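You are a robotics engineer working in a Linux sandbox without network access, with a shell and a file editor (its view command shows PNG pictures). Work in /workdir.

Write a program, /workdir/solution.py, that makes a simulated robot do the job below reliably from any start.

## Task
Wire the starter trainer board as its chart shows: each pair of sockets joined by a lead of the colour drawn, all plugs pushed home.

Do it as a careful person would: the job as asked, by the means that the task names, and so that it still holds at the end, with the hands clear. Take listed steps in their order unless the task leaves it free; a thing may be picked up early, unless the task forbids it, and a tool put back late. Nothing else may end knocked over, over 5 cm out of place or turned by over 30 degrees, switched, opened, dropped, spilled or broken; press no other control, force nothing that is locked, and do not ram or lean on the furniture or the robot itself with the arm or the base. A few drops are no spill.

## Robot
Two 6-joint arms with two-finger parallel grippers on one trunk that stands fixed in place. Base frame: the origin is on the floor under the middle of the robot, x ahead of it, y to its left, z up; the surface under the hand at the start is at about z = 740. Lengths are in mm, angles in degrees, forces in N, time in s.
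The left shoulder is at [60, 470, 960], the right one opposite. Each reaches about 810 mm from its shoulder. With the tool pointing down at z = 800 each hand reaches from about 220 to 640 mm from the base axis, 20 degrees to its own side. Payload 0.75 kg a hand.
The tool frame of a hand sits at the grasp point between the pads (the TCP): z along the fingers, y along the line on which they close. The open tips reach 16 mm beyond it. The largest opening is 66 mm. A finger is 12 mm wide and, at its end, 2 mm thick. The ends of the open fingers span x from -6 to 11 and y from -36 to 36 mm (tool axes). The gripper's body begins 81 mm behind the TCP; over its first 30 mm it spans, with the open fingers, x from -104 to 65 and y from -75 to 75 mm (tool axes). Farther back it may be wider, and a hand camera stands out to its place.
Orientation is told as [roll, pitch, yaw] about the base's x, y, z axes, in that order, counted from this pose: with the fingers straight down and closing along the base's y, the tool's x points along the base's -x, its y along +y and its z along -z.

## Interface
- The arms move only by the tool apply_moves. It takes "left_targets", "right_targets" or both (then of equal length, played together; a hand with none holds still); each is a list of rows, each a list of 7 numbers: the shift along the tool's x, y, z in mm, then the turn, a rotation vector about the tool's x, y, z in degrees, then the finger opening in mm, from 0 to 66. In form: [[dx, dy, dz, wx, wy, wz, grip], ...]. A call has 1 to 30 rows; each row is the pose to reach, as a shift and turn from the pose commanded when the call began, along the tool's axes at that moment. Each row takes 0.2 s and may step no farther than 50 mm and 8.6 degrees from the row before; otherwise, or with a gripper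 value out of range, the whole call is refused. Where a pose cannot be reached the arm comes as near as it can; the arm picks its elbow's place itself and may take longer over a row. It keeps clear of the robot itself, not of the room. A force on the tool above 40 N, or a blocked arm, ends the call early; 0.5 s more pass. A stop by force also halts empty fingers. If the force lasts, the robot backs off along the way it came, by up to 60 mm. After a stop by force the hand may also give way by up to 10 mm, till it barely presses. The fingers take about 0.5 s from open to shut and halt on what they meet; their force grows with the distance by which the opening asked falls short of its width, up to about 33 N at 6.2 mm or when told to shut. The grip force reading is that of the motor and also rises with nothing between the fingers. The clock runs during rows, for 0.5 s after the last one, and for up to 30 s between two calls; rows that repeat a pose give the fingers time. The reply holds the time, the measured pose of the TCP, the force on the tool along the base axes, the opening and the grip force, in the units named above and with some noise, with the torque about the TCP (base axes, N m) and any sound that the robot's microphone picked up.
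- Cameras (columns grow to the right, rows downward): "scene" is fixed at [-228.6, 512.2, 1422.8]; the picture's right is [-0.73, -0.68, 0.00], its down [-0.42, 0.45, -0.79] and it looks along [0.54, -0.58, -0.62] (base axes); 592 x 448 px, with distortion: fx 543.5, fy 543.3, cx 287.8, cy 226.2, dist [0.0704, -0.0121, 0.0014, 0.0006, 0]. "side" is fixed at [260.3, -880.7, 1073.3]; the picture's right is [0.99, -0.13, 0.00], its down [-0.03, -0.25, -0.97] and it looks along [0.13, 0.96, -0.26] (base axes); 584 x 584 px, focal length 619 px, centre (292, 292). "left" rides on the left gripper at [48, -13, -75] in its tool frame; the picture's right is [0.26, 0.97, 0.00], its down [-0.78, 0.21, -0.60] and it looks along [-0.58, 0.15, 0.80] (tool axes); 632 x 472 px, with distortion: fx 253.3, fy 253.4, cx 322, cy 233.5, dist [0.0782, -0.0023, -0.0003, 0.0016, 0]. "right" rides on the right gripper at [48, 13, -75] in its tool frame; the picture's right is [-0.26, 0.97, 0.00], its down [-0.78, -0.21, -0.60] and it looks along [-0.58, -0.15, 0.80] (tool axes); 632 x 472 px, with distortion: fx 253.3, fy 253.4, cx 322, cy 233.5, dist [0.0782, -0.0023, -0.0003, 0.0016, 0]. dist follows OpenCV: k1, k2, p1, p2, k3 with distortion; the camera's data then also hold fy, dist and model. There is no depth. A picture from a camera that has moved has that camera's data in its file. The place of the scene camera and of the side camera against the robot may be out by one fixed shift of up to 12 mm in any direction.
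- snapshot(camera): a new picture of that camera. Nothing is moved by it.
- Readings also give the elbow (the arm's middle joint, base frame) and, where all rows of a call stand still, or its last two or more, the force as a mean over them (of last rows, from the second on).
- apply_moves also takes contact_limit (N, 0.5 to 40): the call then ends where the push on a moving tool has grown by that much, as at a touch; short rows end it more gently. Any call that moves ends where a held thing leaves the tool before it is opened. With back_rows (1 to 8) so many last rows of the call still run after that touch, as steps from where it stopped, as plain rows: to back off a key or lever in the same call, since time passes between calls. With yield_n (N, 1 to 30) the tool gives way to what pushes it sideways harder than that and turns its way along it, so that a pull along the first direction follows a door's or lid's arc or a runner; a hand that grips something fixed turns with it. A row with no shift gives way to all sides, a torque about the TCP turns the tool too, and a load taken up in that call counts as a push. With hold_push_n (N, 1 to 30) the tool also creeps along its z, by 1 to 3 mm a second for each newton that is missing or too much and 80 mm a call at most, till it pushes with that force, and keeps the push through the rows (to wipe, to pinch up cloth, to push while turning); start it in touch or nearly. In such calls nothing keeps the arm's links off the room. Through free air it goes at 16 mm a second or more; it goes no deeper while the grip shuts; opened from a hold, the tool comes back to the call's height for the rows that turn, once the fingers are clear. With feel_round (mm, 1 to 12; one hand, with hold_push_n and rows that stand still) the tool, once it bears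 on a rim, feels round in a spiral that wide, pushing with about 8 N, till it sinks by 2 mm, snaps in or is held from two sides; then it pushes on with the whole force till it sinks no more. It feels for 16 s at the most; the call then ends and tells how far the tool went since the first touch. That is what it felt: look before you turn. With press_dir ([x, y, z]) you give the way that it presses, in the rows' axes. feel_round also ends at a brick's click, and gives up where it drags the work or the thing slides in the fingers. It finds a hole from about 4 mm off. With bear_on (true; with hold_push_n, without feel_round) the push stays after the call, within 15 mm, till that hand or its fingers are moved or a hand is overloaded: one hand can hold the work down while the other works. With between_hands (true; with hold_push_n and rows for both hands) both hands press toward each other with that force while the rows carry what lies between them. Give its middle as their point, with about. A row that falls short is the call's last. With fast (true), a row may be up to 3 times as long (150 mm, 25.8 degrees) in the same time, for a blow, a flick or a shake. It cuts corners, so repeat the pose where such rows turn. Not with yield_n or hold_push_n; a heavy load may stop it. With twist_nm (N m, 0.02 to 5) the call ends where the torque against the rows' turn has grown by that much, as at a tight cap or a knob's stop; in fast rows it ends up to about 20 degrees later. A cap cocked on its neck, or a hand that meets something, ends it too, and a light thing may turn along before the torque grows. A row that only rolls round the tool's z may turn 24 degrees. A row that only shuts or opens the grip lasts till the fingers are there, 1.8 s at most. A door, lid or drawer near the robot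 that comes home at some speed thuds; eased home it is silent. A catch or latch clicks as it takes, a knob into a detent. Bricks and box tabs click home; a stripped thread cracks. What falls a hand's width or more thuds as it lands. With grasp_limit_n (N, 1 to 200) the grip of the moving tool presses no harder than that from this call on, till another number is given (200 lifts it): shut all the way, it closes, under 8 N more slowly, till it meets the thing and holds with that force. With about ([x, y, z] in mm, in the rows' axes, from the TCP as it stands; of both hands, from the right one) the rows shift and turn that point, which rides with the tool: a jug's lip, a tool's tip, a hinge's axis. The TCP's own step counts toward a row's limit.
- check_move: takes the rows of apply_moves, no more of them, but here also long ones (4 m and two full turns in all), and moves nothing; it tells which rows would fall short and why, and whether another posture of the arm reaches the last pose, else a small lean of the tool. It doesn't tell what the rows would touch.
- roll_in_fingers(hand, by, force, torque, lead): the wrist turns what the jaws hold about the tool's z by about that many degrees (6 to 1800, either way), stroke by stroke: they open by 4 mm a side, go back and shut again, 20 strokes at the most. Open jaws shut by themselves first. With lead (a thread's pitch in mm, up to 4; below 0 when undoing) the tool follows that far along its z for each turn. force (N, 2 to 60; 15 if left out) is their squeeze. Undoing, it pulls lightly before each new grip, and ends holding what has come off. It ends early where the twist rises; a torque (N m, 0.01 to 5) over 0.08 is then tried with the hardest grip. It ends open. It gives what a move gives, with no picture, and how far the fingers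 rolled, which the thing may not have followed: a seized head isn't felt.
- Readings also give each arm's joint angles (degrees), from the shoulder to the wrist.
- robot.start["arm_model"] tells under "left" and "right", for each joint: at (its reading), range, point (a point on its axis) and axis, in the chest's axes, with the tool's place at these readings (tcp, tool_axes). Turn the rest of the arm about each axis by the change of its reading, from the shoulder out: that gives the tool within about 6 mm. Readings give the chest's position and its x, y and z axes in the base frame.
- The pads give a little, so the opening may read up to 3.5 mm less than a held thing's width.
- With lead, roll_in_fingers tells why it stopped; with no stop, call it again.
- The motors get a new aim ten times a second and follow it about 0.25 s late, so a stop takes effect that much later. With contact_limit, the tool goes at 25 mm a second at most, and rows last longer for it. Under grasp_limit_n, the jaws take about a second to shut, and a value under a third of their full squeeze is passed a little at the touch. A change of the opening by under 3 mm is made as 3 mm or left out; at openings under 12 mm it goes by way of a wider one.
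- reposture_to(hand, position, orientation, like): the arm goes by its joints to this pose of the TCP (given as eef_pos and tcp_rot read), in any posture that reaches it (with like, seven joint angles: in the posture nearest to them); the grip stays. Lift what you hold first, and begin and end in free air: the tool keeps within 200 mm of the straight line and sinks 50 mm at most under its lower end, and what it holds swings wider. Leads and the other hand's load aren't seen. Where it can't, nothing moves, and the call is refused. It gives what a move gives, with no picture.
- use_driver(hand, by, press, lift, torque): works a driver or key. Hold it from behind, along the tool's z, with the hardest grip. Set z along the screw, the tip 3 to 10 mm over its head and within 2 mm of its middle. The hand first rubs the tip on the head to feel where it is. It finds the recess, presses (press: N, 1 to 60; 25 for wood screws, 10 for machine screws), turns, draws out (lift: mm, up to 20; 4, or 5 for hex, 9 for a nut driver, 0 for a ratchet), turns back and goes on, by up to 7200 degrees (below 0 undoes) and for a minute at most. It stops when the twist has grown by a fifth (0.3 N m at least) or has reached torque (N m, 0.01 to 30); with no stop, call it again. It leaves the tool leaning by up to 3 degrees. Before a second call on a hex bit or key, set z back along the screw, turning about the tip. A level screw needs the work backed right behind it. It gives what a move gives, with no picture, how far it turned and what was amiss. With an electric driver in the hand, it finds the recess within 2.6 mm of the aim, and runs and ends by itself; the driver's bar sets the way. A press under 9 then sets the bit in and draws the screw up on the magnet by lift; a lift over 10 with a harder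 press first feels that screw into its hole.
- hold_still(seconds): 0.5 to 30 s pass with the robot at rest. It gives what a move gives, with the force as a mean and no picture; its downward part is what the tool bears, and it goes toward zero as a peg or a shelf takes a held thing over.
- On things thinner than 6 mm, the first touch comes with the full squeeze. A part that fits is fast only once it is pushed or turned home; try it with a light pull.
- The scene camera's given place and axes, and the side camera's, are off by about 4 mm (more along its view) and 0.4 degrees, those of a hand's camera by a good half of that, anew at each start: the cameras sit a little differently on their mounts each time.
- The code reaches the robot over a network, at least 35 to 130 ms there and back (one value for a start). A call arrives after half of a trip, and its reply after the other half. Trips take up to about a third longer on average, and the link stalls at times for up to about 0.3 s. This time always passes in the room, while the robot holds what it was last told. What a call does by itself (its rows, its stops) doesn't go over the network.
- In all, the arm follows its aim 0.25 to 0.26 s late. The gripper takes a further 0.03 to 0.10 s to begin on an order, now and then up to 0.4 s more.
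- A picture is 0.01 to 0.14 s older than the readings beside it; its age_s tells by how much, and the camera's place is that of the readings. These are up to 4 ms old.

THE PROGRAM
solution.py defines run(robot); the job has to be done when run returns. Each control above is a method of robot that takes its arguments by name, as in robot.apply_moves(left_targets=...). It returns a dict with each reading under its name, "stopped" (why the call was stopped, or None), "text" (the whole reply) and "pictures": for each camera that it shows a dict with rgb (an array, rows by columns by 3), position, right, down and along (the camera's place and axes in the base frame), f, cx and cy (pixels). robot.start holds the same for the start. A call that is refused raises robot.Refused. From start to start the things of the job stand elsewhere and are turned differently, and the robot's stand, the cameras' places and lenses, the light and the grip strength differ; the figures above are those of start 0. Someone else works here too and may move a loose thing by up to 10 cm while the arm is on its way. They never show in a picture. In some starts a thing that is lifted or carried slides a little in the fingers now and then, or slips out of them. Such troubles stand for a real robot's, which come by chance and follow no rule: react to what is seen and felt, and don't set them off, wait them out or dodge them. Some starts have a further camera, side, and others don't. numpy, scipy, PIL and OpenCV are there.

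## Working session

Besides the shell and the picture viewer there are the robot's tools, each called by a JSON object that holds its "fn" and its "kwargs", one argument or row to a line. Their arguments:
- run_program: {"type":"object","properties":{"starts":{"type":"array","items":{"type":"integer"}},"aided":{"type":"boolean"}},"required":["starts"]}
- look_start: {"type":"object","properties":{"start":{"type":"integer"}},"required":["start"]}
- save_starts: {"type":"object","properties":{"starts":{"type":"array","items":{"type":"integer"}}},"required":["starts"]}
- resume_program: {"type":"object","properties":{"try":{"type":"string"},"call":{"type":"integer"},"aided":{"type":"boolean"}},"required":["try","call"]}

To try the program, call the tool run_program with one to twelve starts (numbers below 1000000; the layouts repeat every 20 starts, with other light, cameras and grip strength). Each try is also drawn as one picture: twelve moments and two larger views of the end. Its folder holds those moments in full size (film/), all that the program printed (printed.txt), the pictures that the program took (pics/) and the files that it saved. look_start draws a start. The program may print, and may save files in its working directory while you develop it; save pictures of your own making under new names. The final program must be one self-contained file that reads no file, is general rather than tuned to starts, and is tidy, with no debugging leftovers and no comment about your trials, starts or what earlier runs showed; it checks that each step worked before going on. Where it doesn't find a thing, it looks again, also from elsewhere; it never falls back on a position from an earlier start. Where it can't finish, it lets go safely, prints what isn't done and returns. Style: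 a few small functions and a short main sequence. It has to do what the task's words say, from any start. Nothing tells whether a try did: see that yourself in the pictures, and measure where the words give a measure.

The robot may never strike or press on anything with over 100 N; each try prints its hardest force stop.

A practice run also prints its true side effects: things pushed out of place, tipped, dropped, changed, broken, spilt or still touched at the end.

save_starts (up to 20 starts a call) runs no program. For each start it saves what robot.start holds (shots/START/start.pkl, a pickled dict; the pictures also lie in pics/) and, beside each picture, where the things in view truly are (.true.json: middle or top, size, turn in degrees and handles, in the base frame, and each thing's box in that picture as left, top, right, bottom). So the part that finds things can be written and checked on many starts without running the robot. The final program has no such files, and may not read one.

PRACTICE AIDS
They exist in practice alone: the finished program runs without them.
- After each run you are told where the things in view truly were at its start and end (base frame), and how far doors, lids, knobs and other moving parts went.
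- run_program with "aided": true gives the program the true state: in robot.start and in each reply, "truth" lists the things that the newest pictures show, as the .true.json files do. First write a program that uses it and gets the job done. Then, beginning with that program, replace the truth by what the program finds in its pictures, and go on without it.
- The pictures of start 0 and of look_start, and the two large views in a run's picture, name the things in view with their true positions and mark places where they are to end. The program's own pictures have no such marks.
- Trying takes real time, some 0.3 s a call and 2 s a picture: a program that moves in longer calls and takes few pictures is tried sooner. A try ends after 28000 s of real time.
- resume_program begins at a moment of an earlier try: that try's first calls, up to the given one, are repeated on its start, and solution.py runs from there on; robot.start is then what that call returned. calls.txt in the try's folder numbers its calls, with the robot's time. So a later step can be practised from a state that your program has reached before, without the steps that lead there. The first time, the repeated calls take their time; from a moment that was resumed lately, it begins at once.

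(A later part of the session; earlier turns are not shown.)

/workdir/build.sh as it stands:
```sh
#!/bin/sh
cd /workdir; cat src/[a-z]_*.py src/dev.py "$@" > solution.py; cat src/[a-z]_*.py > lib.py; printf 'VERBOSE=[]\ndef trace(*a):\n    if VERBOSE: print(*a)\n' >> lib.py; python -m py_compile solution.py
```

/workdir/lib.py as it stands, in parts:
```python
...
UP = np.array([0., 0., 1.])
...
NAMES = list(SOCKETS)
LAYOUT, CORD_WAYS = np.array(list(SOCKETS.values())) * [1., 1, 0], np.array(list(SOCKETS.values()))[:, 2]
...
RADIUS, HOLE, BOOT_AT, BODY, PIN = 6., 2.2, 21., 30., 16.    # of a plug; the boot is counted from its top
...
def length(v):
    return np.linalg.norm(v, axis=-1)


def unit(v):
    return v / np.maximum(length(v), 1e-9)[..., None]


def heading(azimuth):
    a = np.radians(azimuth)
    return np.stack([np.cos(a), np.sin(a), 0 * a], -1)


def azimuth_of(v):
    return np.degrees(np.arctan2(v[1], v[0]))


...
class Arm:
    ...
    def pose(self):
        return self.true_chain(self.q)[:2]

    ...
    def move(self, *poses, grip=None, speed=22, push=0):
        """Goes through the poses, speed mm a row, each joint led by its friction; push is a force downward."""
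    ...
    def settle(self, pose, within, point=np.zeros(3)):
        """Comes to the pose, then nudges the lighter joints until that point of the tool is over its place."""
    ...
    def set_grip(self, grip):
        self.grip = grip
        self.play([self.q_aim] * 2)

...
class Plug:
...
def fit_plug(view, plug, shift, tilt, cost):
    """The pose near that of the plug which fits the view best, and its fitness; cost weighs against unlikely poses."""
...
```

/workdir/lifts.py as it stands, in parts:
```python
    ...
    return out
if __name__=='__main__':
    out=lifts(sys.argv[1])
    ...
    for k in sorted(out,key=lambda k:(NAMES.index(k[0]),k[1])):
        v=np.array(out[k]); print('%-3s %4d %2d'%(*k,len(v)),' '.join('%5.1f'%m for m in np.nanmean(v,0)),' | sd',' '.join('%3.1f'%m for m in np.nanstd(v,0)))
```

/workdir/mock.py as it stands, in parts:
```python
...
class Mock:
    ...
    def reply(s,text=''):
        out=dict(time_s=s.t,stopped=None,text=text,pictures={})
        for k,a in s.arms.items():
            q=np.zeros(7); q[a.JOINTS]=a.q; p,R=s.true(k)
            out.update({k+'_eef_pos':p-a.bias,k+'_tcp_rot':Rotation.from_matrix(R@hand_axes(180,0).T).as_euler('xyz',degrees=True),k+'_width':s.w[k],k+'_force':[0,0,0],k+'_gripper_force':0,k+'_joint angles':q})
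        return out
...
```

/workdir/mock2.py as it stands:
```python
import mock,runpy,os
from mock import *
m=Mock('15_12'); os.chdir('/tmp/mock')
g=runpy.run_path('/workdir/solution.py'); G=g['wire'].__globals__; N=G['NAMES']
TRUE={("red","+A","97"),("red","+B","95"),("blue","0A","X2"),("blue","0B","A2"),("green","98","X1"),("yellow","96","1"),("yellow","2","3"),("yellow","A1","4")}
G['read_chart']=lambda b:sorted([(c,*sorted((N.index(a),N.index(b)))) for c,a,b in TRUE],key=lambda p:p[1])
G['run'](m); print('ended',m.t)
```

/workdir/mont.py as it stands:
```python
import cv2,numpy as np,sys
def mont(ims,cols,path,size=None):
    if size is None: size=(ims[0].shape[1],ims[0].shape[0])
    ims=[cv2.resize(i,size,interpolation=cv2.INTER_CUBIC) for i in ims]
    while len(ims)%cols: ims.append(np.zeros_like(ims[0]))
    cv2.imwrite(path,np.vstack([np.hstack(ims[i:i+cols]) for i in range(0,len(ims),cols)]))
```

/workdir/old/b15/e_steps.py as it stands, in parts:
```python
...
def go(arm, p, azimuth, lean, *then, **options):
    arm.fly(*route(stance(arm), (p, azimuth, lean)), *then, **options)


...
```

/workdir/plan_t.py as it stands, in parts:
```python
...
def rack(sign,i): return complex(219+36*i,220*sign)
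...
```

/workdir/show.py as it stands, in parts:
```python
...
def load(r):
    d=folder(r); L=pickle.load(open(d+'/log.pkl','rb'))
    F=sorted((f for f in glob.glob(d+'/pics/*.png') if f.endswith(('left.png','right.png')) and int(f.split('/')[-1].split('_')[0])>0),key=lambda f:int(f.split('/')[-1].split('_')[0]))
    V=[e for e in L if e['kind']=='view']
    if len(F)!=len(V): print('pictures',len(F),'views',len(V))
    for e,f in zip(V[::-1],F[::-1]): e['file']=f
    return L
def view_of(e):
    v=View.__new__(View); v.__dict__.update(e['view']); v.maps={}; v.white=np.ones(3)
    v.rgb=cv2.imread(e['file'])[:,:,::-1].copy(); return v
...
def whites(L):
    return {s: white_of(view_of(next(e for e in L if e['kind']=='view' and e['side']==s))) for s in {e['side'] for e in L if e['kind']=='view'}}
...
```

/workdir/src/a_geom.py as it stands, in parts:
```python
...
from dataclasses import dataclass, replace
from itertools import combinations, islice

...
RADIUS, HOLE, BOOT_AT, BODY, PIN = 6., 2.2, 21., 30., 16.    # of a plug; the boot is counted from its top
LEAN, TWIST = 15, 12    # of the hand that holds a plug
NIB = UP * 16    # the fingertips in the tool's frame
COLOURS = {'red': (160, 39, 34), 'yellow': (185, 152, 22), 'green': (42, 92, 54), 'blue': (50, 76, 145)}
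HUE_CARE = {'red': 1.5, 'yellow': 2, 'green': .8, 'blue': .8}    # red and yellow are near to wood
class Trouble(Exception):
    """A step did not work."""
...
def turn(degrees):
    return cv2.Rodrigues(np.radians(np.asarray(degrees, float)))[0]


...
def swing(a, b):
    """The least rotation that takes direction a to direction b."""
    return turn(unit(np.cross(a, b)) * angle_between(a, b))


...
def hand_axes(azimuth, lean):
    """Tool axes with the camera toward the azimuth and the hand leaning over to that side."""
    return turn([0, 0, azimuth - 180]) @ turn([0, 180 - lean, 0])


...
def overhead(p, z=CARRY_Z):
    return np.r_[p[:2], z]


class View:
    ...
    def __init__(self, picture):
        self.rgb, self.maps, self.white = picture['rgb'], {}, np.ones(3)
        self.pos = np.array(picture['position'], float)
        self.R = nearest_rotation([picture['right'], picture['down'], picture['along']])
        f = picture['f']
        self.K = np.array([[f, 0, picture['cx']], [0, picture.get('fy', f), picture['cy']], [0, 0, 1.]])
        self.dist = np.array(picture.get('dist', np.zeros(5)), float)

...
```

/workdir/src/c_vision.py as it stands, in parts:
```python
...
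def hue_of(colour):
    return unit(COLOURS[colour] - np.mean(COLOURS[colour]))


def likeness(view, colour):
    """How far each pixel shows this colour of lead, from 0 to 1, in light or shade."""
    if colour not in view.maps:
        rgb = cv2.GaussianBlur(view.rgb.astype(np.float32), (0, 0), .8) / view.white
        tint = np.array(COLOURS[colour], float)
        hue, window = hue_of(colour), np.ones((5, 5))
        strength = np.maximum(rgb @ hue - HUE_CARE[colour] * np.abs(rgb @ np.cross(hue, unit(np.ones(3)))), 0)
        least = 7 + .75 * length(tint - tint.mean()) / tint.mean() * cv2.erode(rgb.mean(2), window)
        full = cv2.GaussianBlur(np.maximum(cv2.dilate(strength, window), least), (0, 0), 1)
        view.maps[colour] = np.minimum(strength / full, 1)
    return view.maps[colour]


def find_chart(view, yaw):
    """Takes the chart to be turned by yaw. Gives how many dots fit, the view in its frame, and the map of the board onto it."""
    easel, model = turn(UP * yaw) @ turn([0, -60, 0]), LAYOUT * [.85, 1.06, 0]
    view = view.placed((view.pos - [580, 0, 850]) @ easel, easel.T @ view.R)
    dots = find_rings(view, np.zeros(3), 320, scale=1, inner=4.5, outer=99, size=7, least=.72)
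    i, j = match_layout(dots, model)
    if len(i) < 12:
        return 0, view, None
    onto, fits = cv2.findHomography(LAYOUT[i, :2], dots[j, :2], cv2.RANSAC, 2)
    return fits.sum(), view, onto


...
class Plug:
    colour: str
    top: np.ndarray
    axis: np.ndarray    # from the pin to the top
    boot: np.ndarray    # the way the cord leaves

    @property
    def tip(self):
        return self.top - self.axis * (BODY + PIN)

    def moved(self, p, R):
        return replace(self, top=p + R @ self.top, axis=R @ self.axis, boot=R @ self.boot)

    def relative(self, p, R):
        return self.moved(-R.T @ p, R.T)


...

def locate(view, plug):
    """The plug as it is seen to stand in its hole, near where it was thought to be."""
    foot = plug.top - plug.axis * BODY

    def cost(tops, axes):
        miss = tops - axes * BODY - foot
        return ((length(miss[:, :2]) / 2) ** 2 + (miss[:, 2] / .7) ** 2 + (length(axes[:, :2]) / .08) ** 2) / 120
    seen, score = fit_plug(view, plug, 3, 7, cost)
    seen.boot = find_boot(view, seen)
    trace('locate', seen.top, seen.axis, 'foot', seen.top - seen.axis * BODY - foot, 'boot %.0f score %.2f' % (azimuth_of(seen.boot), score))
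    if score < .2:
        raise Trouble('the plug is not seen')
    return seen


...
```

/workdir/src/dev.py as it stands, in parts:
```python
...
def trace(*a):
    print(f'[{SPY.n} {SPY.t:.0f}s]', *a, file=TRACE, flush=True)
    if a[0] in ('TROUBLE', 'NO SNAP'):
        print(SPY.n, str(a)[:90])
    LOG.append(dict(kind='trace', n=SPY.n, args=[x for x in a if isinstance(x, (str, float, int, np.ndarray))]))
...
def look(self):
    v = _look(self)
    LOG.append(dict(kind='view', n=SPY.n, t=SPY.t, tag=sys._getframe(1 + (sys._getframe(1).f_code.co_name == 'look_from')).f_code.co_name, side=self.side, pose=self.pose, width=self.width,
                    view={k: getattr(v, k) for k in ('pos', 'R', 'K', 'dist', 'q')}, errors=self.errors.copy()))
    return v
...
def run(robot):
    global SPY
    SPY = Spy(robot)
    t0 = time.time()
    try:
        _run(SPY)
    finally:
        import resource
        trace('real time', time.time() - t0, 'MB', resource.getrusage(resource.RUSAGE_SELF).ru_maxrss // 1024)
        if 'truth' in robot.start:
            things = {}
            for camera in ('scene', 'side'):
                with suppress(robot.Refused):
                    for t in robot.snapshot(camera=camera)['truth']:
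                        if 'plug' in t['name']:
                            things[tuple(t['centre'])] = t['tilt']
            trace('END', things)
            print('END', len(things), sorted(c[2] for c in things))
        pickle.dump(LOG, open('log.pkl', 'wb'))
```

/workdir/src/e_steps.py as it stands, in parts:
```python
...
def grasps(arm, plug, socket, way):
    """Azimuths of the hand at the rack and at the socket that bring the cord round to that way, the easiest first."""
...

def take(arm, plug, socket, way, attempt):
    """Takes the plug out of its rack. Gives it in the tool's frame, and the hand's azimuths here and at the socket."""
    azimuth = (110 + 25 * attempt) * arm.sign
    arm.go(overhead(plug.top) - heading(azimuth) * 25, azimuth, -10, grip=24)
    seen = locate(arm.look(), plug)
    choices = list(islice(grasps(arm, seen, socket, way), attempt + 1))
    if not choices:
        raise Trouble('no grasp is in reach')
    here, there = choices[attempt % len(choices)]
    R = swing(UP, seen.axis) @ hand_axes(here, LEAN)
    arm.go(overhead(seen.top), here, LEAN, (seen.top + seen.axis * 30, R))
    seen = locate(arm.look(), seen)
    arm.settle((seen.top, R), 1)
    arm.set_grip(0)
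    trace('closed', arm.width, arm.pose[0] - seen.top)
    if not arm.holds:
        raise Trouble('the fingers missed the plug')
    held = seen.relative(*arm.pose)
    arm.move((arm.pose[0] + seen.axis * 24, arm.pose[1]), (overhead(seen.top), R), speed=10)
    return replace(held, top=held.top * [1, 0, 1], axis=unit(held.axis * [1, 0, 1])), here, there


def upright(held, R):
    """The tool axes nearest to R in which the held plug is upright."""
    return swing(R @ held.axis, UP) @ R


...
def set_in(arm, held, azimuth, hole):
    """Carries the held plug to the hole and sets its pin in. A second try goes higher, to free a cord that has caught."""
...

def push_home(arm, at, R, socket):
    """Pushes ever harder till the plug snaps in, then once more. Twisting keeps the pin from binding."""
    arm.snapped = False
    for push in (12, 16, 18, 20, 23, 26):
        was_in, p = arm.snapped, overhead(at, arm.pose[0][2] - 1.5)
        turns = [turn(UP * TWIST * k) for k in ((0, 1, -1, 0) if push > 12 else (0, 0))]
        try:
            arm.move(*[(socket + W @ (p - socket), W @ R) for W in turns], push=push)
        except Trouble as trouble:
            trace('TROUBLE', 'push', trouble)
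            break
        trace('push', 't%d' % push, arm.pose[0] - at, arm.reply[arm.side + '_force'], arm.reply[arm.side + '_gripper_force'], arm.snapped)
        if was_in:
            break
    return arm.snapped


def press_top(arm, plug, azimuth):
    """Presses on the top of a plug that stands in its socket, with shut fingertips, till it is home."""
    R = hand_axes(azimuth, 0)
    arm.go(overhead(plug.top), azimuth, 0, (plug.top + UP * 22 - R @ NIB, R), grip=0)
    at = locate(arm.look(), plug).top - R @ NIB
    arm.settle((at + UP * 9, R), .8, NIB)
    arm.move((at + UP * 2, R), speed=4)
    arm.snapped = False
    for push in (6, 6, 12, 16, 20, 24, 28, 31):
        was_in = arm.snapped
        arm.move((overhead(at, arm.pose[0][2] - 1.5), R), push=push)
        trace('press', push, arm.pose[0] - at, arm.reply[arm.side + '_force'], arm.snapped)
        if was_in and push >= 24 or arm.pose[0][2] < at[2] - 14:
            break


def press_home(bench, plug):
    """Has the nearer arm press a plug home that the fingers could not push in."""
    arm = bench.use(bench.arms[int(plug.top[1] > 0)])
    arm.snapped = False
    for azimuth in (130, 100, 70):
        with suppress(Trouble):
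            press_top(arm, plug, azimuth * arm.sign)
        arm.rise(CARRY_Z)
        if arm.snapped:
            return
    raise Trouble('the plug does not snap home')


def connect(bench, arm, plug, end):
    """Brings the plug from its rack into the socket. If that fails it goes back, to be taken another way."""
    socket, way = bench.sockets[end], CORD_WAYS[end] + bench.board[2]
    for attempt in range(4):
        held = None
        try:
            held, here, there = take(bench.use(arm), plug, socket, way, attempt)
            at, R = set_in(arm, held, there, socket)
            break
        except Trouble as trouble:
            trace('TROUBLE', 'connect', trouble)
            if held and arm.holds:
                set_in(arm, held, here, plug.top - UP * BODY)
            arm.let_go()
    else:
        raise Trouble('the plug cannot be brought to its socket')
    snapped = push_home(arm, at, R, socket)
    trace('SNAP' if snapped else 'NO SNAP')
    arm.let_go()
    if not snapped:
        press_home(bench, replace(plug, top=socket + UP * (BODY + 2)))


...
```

View /workdir/v/a.png

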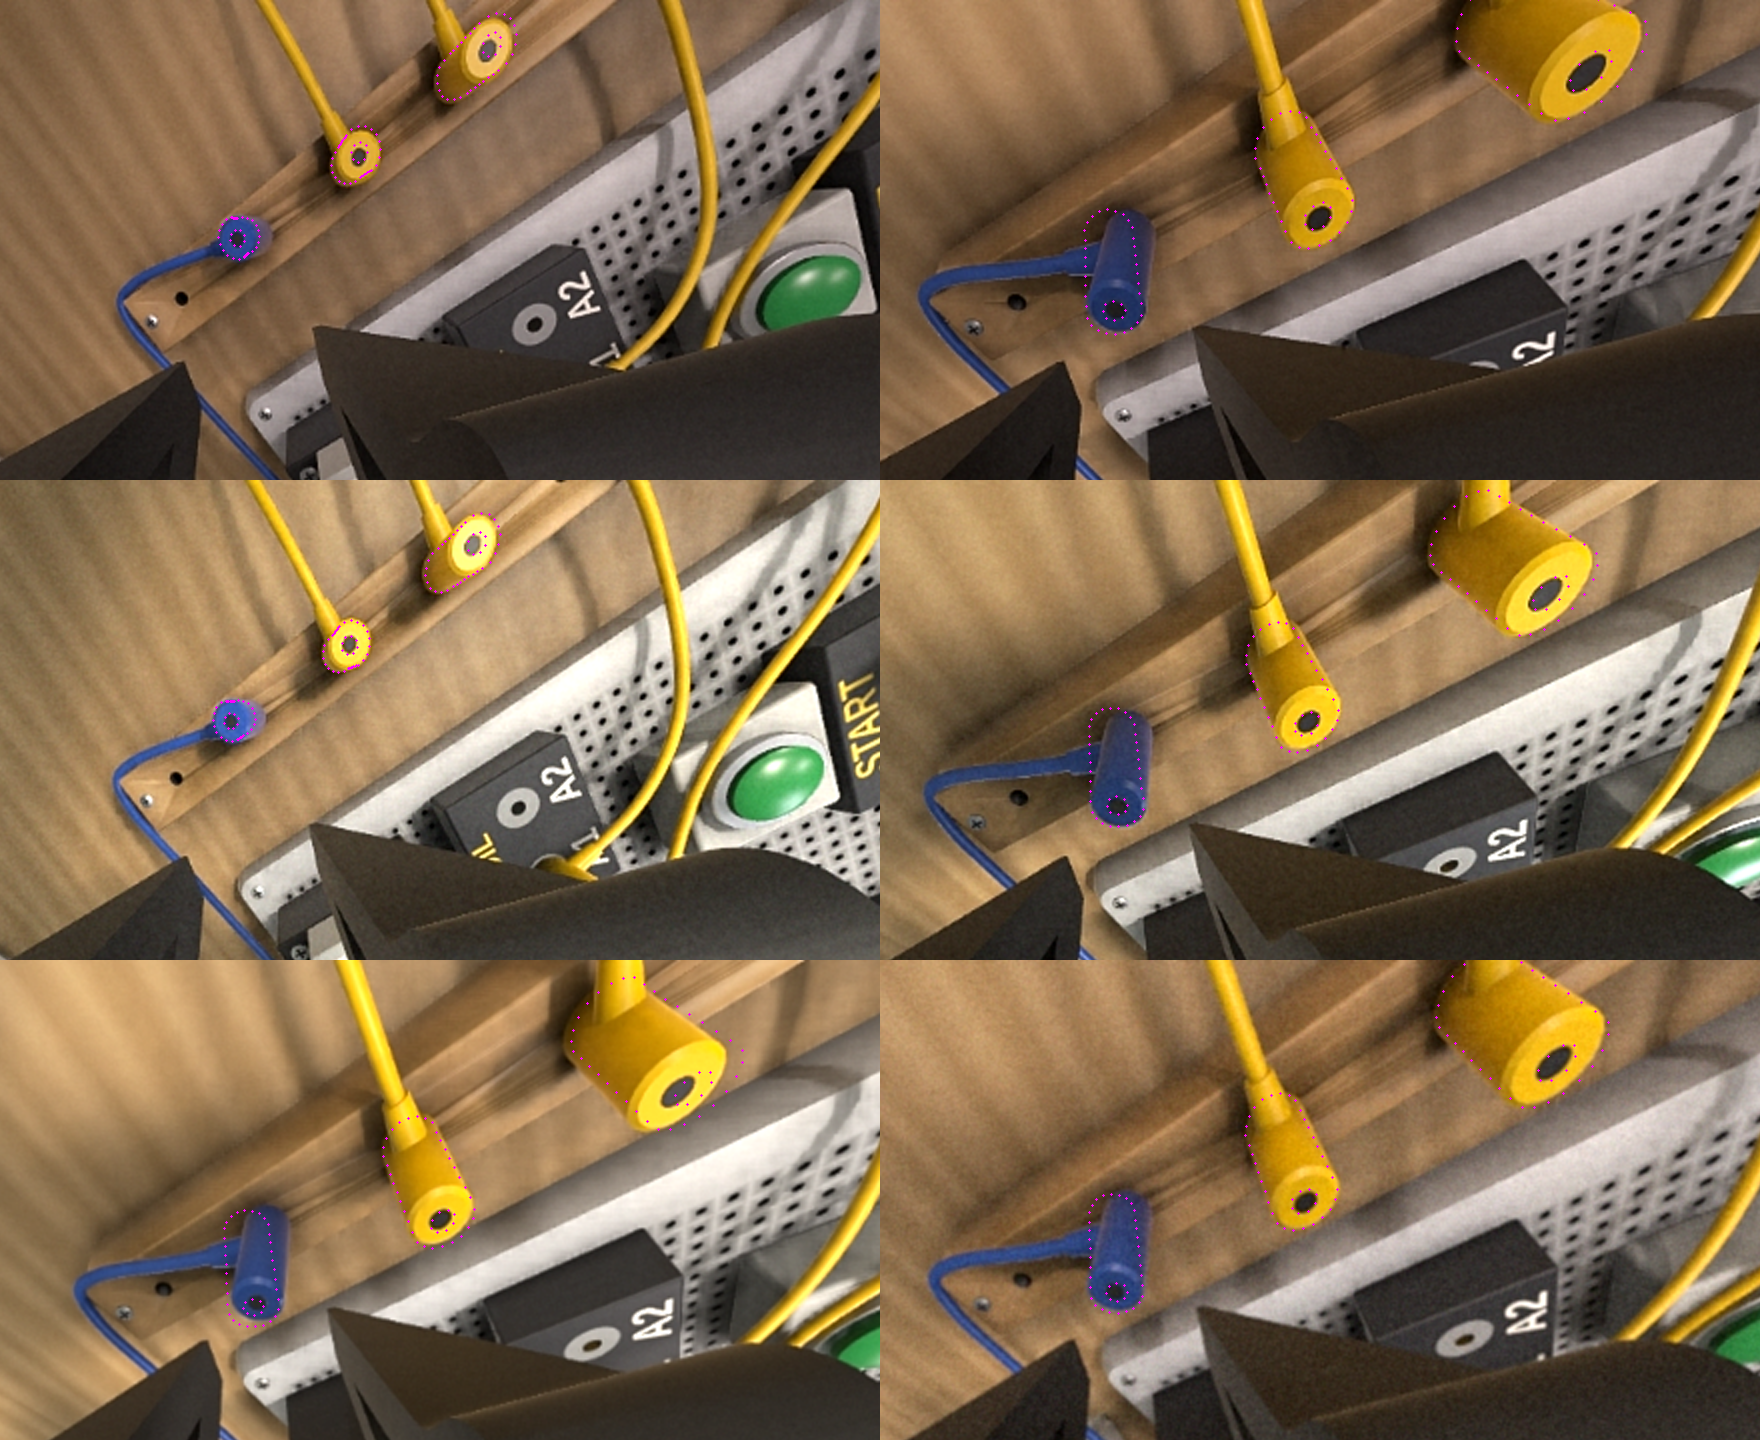

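```bash
cd /workdir && grep -h "press\|!!" runs/019_start302/trace.txt runs/019_start310/trace.txt runs/019_start303/trace.txt | cut -c1-120; cat > relocate.py <<'EOF'
from show import *
import glob,collections,os
def cases(pattern):
    for d in sorted(glob.glob(pattern+'/log.pkl')):
        r=d.split('/')[1]; r=r[:3]+'_'+r.split('start')[1]
        L=load(r); W=whites(L); 
        for i,e in enumerate(L):
            if e['kind']=='view': V.append(e) if 'V' in dir() else None
            if e['kind']!='trace': continue
            a=e['args']
            if a[0]=='====': name,side,colour=a[1:4]; loc=[]; V=[]
            if a[0]=='locate': loc.append(a)
            if a[0]=='closed' and len(loc)==2:
                mv=[x for x in L[i-3:i] if x['kind']=='move']
                held=[x['args'] for x in L[i:i+12] if x['kind']=='trace' and x['args'][0]=='held']
                vs=[view_of(x) for x in V[:2]]
                for v in vs: v.white=W[side]
                foot=loc[0][1]-loc[0][2]*BODY-loc[0][4]
                yield r,name,colour,vs,foot,loc,mv,held
def loc2(view,plug,foot,sf,st,tilt=7):
    def cost(tops,axes):
        miss=tops-axes*BODY-foot
        return ((length(miss[:,:2])/sf)**2+(miss[:,2]/.7)**2+(length(axes[:,:2])/st)**2)/120
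    return fit_plug(view,plug,3,tilt,cost)
if __name__=='__main__':
    out=collections.defaultdict(list)
    for r,name,colour,vs,foot,loc,mv,held in cases(sys.argv[1]):
        R=mv[-1]['pose'][1]; y=unit(R[:,1]*[1,1,0]); x=np.cross(UP,y); h=lambda v:[v@x,v@y]
        az=round(azimuth_of(x)/90)*90
        p1=Plug(colour,loc[0][1],loc[0][2],heading(0)); f1=p1.top-p1.axis*BODY
        row=h(loc[1][2]*57)+h(loc[1][1]-loc[1][2]*BODY-foot)
        for f,sf,st in ((foot,2,.08),(foot,2,.15),(foot,3,.15)):
            p,s=loc2(vs[1],p1,f,sf,st); row+=h(p.axis*57)+h(p.top-p.axis*BODY-foot)+[s*10]
        out[name,az].append(row)
    for k in sorted(out,key=lambda k:(NAMES.index(k[0]),k[1])):
        v=np.array(out[k]); m=v.mean(0); s=v.std(0)
        f=lambda a,b:' '.join('%5.1f'%u for u in m[a:b])+' (%.1f %.1f)'%(s[a],s[a+1])
        print('%-3s %4d %2d'%(*k,len(v)),f(0,4),'|',f(4,9),'|',f(9,14),'|',f(14,19))
EOF
timeout 570 python relocate.py 'runs/01[89]_*'
```

```text
[560 853s] press 6 [ 0.67 -0.11  5.2 ] [10.9, 15.6, 6.8] False
[561 854s] press 6 [-0.24 -0.5   5.1 ] [-9.9, -15.5, 9.8] False
[562 856s] press 12 [-0.04 -0.5   4.6 ] [1.7, 2.0, 17.7] False
[563 857s] press 16 [ 0.25 -0.99  4.6 ] [-7.4, -11.7, 18.5] False
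[564 858s] press 20 [ 0.45 -1.11  3.09] [-3.2, -4.8, 21.9] False
[565 859s] press 24 [ 1.03 -2.61 -0.71] [-0.8, -1.7, 26.6] True
[566 861s] !! apply_moves ['stopped in row 2 (right hand): the force on the tool passed its limit at 43 N (the readings 
[498 773s] press 6 [-0.22  0.46 -0.4 ] [12.6, -19.4, 4.3] False
[499 775s] press 6 [ 0.08  0.67 -0.5 ] [-6.7, 10.1, 9.2] False
[500 776s] press 12 [-0.32  0.66 -2.3 ] [-6.3, 10.2, 14.1] True
[501 777s] press 16 [-0.    0.26 -2.6 ] [-5.5, 7.4, 20.1] True
[502 778s] press 20 [ 0.3   0.16 -2.4 ] [-9.8, 16.7, 22.8] True
[503 780s] !! apply_moves ['stopped in row 2 (left hand): the force on the tool passed its limit at 40 N (the readings a
[460 660s] press 6 [ 1.    0.54 -0.48] [5.3, -7.3, 13.3] False
[461 661s] press 6 [ 0.83  0.34 -0.66] [-3.3, 5.8, 10.9] False
[462 662s] press 12 [ 0.48 -0.09 -3.86] [0.6, -2.3, 13.3] True
[463 663s] press 16 [ 0.77 -0.32 -4.64] [1.8, -3.6, 28.6] True
[464 664s] press 20 [ 0.77 -0.32 -4.64] [-1.0, 4.1, 24.2] True
[465 665s] press 24 [ 0.66 -0.33 -4.74] [-1.9, 6.3, 27.2] True
1    -90  9   0.1   0.3   0.7  -0.4 (0.3 0.5) |   0.1   0.1   0.5  -0.3   5.3 (0.3 0.6) |   0.2   0.0   0.5  -0.3   5.3 (0.3 0.7) |   0.1  -0.0   0.6  -0.3   5.3 (0.3 0.7)
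1      0 11  -0.2   0.2   0.5  -0.4 (0.3 0.4) |  -0.2   0.2   0.4  -0.4   5.3 (0.3 0.4) |  -0.2   0.3   0.4  -0.4   5.3 (0.4 0.4) |  -0.2   0.2   0.4  -0.4   5.3 (0.3 0.4)
96   -90 20  -5.2  -3.8  -1.4  -1.5 (0.3 0.5) |  -5.5  -4.2  -1.2  -1.3   5.4 (0.3 0.4) |  -5.9  -4.7  -1.2  -1.1   5.4 (0.3 0.5) |  -5.8  -4.5  -1.2  -1.2   5.4 (0.3 0.4)
4   -180 18   0.2  -0.2  -0.1   0.1 (0.2 0.3) |   0.2  -0.3  -0.1   0.2   5.2 (0.2 0.3) |   0.2  -0.3  -0.1   0.2   5.2 (0.2 0.3) |   0.2  -0.3  -0.1   0.2   5.2 (0.2 0.3)
4    -90  2   0.4  -0.1  -0.9  -0.5 (0.1 0.2) |   0.2  -0.2  -0.8  -0.4   5.2 (0.1 0.2) |   0.2  -0.2  -0.9  -0.4   5.2 (0.0 0.2) |   0.4  -0.1  -0.9  -0.4   5.2 (0.1 0.3)
A1   -90 20  -0.0   0.1  -0.4  -0.9 (0.5 0.3) |  -0.2  -0.2  -0.3  -0.7   5.4 (0.5 0.4) |  -0.2  -0.3  -0.3  -0.7   5.4 (0.5 0.4) |  -0.2  -0.0  -0.3  -0.8   5.4 (0.5 0.3)
0B  -180 15   3.3   1.4  -0.5   0.2 (0.8 0.6) |   3.1   1.5  -0.5   0.1   6.6 (0.8 0.6) |   3.5   1.6  -0.6   0.1   6.6 (1.0 0.8) |   3.5   1.6  -0.6   0.1   6.6 (1.1 0.8)
0B   180  5   2.8   0.1  -0.9  -0.6 (0.7 0.5) |   2.7   0.1  -0.9  -0.6   6.5 (0.8 0.5) |   2.8   0.1  -0.9  -0.6   6.5 (0.8 0.5) |   2.9   0.1  -1.0  -0.6   6.5 (0.8 0.5)
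A2   -90 15   5.2  -4.6  -0.4  -1.2 (0.8 0.8) |   5.6  -5.1  -0.8  -1.0   5.9 (0.6 0.7) |   6.1  -5.5  -0.9  -0.8   5.9 (0.6 0.8) |   6.1  -5.3  -1.0  -0.9   5.9 (0.6 0.8)
A2    90  5  -3.2  -2.5  -1.2  -0.7 (0.8 1.7) |  -3.3  -2.6  -1.1  -0.7   7.2 (0.8 1.7) |  -3.5  -2.7  -1.1  -0.6   7.2 (0.7 1.8) |  -3.5  -2.7  -1.1  -0.7   7.2 (0.7 1.9)
3   -180 19   0.2  -0.2  -0.1  -0.2 (0.2 0.2) |   0.1  -0.4  -0.1  -0.1   5.2 (0.2 0.3) |   0.2  -0.4  -0.1  -0.1   5.2 (0.2 0.3) |   0.2  -0.4  -0.1  -0.1   5.2 (0.2 0.3)
3    -90  1  -0.4  -0.2  -0.9  -1.6 (0.0 0.0) |  -0.6  -0.6  -0.9  -1.4   5.4 (0.0 0.0) |  -0.6  -0.6  -0.9  -1.4   5.4 (0.0 0.0) |  -0.5  -0.5  -0.9  -1.5   5.4 (0.0 0.0)
2    -90 20   0.1  -0.2  -0.3  -0.6 (0.6 0.4) |  -0.0  -0.5  -0.3  -0.5   5.3 (0.6 0.5) |  -0.0  -0.6  -0.2  -0.5   5.3 (0.7 0.5) |  -0.0  -0.4  -0.3  -0.5   5.3 (0.6 0.5)
97     0 10  -0.3   0.8   0.8   0.1 (0.4 0.5) |  -0.3   1.2   0.7  -0.0   5.4 (0.4 0.4) |  -0.4   1.2   0.7  -0.1   5.4 (0.4 0.4) |  -0.5   1.3   0.8  -0.1   5.4 (0.4 0.4)
97    90 10  -0.3   0.4   0.5   0.4 (0.5 0.5) |  -0.3   0.6   0.5   0.3   5.7 (0.5 0.5) |  -0.4   0.6   0.5   0.3   5.7 (0.5 0.5) |  -0.4   0.6   0.6   0.3   5.7 (0.5 0.5)
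+A   180 20   1.3  -6.1  -0.4  -0.2 (0.7 0.6) |   1.1  -6.3  -0.4  -0.0   5.8 (0.7 0.6) |   1.3  -6.7  -0.5   0.1   5.8 (0.8 0.6) |   1.3  -6.8  -0.5   0.2   5.8 (0.8 0.6)
95     0  5  -0.4   0.8   0.6   0.2 (0.5 0.4) |  -0.4   0.9   0.6   0.2   5.4 (0.4 0.4) |  -0.4   0.9   0.6   0.2   5.4 (0.5 0.4) |  -0.5   0.9   0.6   0.1   5.4 (0.5 0.4)
95    90 15  -0.1   0.9   0.4  -0.1 (0.4 0.3) |  -0.1   0.9   0.4  -0.1   5.7 (0.5 0.3) |  -0.1   1.0   0.4  -0.1   5.7 (0.5 0.3) |  -0.1   1.0   0.4  -0.1   5.7 (0.5 0.3)
+B    90 20   2.7   3.6   0.1   0.9 (0.8 0.3) |   2.7   3.6   0.1   0.8   6.2 (0.8 0.3) |   2.8   3.8   0.1   0.8   6.2 (0.8 0.3) |   2.9   3.7   0.1   0.8   6.2 (0.8 0.3)
X2   180 20   2.2  -1.8  -0.9   1.0 (0.6 0.3) |   2.0  -1.8  -0.8   0.9   6.9 (0.5 0.3) |   2.2  -1.8  -0.8   1.0   6.9 (0.5 0.3) |   2.2  -1.8  -0.9   1.0   6.9 (0.5 0.3)
0A    90 20   0.9   0.8  -1.2   0.0 (0.9 0.3) |   0.8   0.9  -1.2  -0.0   7.0 (0.8 0.4) |   0.9   0.9  -1.2  -0.1   7.0 (0.9 0.4) |   1.0   0.9  -1.2  -0.0   7.0 (1.0 0.4)
X1   180 20   2.6  -2.5  -0.6   0.7 (0.6 0.4) |   2.4  -2.5  -0.5   0.8   6.5 (0.5 0.4) |   2.7  -2.6  -0.6   0.8   6.4 (0.8 0.4) |   2.7  -2.6  -0.6   0.8   6.5 (1.0 0.5)
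98  -180 20   0.4   2.2  -1.0   0.9 (0.3 0.3) |   0.2   2.2  -0.9   0.9   6.5 (0.4 0.3) |   0.2   2.3  -0.9   0.9   6.5 (0.4 0.3) |   0.3   2.3  -1.0   0.9   6.5 (0.4 0.3)
```

```bash
cd /workdir && python - <<'EOF'
def sub(path, old, new):
    s = open(path).read()
    assert s.count(old) == 1, (path, old, s.count(old))
    open(path, 'w').write(s.replace(old, new))

sub('src/a_geom.py', "from itertools import", "from functools import lru_cache\nfrom itertools import")
sub('src/a_geom.py', "self.rgb, self.maps, self.white = picture['rgb'], {}, np.ones(3)", "self.rgb, self.white = picture['rgb'], np.ones(3)")
s = open('src/c_vision.py').read()
a, b = s.index("def likeness("), s.index("def find_chart(")
s = s[:a] + '''@lru_cache(maxsize=12)
def likeness(view, colour):
    """How far each pixel shows this colour of lead, from 0 to 1, in light or shade."""
    rgb = cv2.GaussianBlur(view.rgb.astype(np.float32), (0, 0), .8) / view.white
    tint = np.array(COLOURS[colour], float)
    hue, window = hue_of(colour), np.ones((5, 5))
    strength = np.maximum(rgb @ hue - HUE_CARE[colour] * np.abs(rgb @ np.cross(hue, unit(np.ones(3)))), 0)
    least = 7 + .75 * length(tint - tint.mean()) / tint.mean() * cv2.erode(rgb.mean(2), window)
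    full = cv2.GaussianBlur(np.maximum(cv2.dilate(strength, window), least), (0, 0), 1)
    return np.minimum(strength / full, 1)


''' + s[b:]
open('src/c_vision.py', 'w').write(s)
sub('src/c_vision.py', '''def locate(view, plug):
    """The plug as it is seen to stand in its hole, near where it was thought to be."""
    foot = plug.top - plug.axis * BODY

    def cost(tops, axes):
        miss = tops - axes * BODY - foot
        return ((length(miss[:, :2]) / 2) ** 2 + (miss[:, 2] / .7) ** 2 + (length(axes[:, :2]) / .08) ** 2) / 120
''', '''def locate(view, plug, hole):
    """The plug as it is seen to stand in the hole, near the pose that it was thought to have."""
    def cost(tops, axes):
        miss = tops - axes * BODY - hole
        return ((length(miss[:, :2]) / 2) ** 2 + (miss[:, 2] / .7) ** 2 + (length(axes[:, :2]) / .12) ** 2) / 120
''')
sub('src/c_vision.py', "seen.top - seen.axis * BODY - foot,", "seen.foot - hole,")
sub('src/c_vision.py', """    @property
    def tip(self):
        return self.top - self.axis * (BODY + PIN)
""", """    @property
    def foot(self):
        return self.top - self.axis * BODY

    @property
    def tip(self):
        return self.foot - self.axis * PIN
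""")

s = open('src/e_steps.py').read()
a, b = s.index("def take("), s.index("def upright(")
s = s[:a] + '''def pull_out(arm, plug):
    """Sets the gripped plug upright in its hole and draws it out; where it binds, with a twist."""
    p, R = arm.pose
    for twist in (0, TWIST, -TWIST):
        W = turn(UP * twist) @ swing(plug.axis, UP)
        arm.move(*[(plug.foot + W @ (p - plug.foot) + UP * lift, W @ R) for lift in (3, PIN + 12)], speed=7)
        trace('pulled', twist, arm.pose[0] - p, arm.reply[arm.side + '_force'])
        if arm.pose[0][2] > p[2] + PIN + 2:
            return
    raise Trouble('the plug sticks in its rack')


def take(arm, plug, socket, way, attempt):
    """Takes the plug out of its rack. Gives it in the tool's frame, and the hand's azimuths here and at the socket."""
    azimuth = (110 + 25 * attempt) * arm.sign
    arm.go(overhead(plug.top) - heading(azimuth) * 25, azimuth, -10, grip=24)
    seen = locate(arm.look(), plug, plug.foot)
    choices = list(islice(grasps(arm, seen, socket, way), attempt + 1))
    if not choices:
        raise Trouble('no grasp is in reach')
    here, there = choices[attempt % len(choices)]
    R = hand_axes(here, LEAN)
    arm.go(overhead(seen.top), here, LEAN, (seen.top + seen.axis * 30, swing(UP, seen.axis) @ R))
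    seen = locate(arm.look(), seen, plug.foot)
    arm.settle((seen.top, swing(UP, seen.axis) @ R), 1)
    arm.set_grip(0)
    trace('closed', arm.width, arm.pose[0] - seen.top)
    if not arm.holds:
        raise Trouble('the fingers missed the plug')
    held = seen.relative(*arm.pose)
    pull_out(arm, seen)
    return replace(held, top=held.top * [1, 0, 1], axis=unit(held.axis * [1, 0, 1])), here, there


''' + s[b:]
a, b = s.index("def push_home("), s.index("def press_home(")
s = s[:a] + '''def push_home(arm, at, R, socket):
    """Pushes ever harder till the plug snaps in, then once more. Twisting keeps the pin from binding."""
    def shove(push, twists=(0, TWIST, -TWIST, 0)):
        p, turns = overhead(at, arm.pose[0][2] - 1.5), [turn(UP * twist) for twist in twists]
        arm.move(*[(socket + W @ (p - socket), W @ R) for W in turns], push=push)
        trace('push', 't%d' % push, arm.pose[0] - at, arm.reply[arm.side + '_force'], arm.reply[arm.side + '_gripper_force'], arm.snapped)
    arm.snapped = False
    with suppress(Trouble):
        shove(12, (0, 0))
        for push in (16, 18, 20, 23, 26):
            if arm.snapped:
                break
            shove(push)
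        if arm.snapped:
            shove(push)
    return arm.snapped


def press_top(arm, plug, azimuth):
    """Presses with shut fingertips on a plug that stands in its socket, till it snaps in, then once more."""
    def shove(push):
        arm.move((overhead(at, arm.pose[0][2] - 1.5), R), push=push)
        trace('press', push, arm.pose[0] - at, arm.reply[arm.side + '_force'], arm.snapped)
    R = hand_axes(azimuth, 0)
    arm.go(overhead(plug.top), azimuth, 0, (plug.top + UP * 22 - R @ NIB, R), grip=0)
    at = locate(arm.look(), plug, plug.foot).top - R @ NIB
    arm.settle((at + UP * 9, R), .8, NIB)
    arm.move((at + UP * 2, R), speed=4)
    arm.snapped = False
    for push in (6, 6, 12, 16, 20, 24, 28, 31):
        shove(push)
        if arm.snapped:
            return shove(np.clip(push, 20, 24))
        if arm.pose[0][2] < at[2] - 14:
            raise Trouble('the fingertips slid off the plug')


''' + s[b:]
open('src/e_steps.py', 'w').write(s)
sub('src/e_steps.py', "set_in(arm, held, here, plug.top - UP * BODY)", "set_in(arm, held, here, plug.foot)")
s = open('src/dev.py').read()
a, b = s.index("        if 'truth' in robot.start:"), s.index("        pickle.dump")
open('src/dev.py', 'w').write(s[:a] + s[b:])
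EOF
./build.sh && python mock2.py 2>&1 | tail -3; grep -c pulled /tmp/mock/trace.txt; grep "pulled\|real" /tmp/mock/trace.txt | tail -4; sed -n '/^def set_in/,/^def push_home/p;/^def connect/,/^def unseen/p' src/e_steps.py
```

```text
Not done: no plug is seen in socket X1.
Not done: no plug is seen in socket 98.
ended 575.8999999999963
16
[341 462s] pulled 0 [-0.13 -0.53 29.75] [0, 0, 0]
[363 492s] pulled 0 [ 2.14 -0.03 29.6 ] [0, 0, 0]
[383 522s] pulled 0 [ 1.5  -1.26 30.04] [0, 0, 0]
[421 576s] real time 26.327172994613647 MB 245
def set_in(arm, held, azimuth, hole):
    """Carries the held plug to the hole and sets its pin in. A second try goes higher, to free a cord that has caught."""
    R = upright(held, hand_axes(azimuth, LEAN))
    hover = hole + UP * 15 - R @ held.tip
    for height in (CARRY_Z, CARRY_Z + 70):
        try:
            if arm.pose[0][2] < height - 20:
                arm.rise(height)
            arm.go(overhead(hole, height), azimuth, LEAN, (hover, R))
            if length(arm.pose[0] - hover) > 20:
                raise Trouble('the cord holds the hand back')
            return enter(arm, held, R, hole)
        except Trouble as trouble:
            trace('TROUBLE', 'set_in', trouble)
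            if not arm.holds or height > CARRY_Z:
                raise


def push_home(arm, at, R, socket):
def connect(bench, arm, plug, end):
    """Brings the plug from its rack into the socket. If that fails it goes back, to be taken another way."""
    socket, way = bench.sockets[end], CORD_WAYS[end] + bench.board[2]
    for attempt in range(4):
        held = None
        try:
            held, here, there = take(bench.use(arm), plug, socket, way, attempt)
            at, R = set_in(arm, held, there, socket)
            break
        except Trouble as trouble:
            trace('TROUBLE', 'connect', trouble)
            if held and arm.holds:
                set_in(arm, held, here, plug.foot)
            arm.let_go()
    else:
        raise Trouble('the plug cannot be brought to its socket')
    snapped = push_home(arm, at, R, socket)
    trace('SNAP' if snapped else 'NO SNAP')
    arm.let_go()
    if not snapped:
        press_home(bench, replace(plug, top=socket + UP * (BODY + 2)))


def unseen(bench, moves):
```

```bash
cd /workdir && python - <<'EOF'
from show import *
import glob
for d in sorted(glob.glob('runs/019_*/log.pkl')):
    L=pickle.load(open(d,'rb'))
    T=[e for e in L if e['kind']=='truth']
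    last={}
    for e in T:
        for t in e['things']:
            if 'plug' in t['name']:
                c=np.array(t['centre']); k=length((LAYOUT+[322,0,0]-c)[:,:2]); 
                if k.min()<3 and c[2]<795: last[NAMES[k.argmin()]]=(c[2],e['n'])
    print(d[5:17],max(len(e['things']) for e in T),T[-1]['n'],{k:(int(v[0]),v[1]) for k,v in last.items() if k in ('4','A1','0B','A2','3','2')})
EOF
```

```text
019_start302 16 594 {}
019_start304 16 511 {}
019_start310 16 529 {}
019_start311 16 561 {}
019_start312 16 528 {}
019_start314 16 528 {}
019_start315 16 560 {}
019_start316 16 547 {}
019_start317 16 487 {}
```

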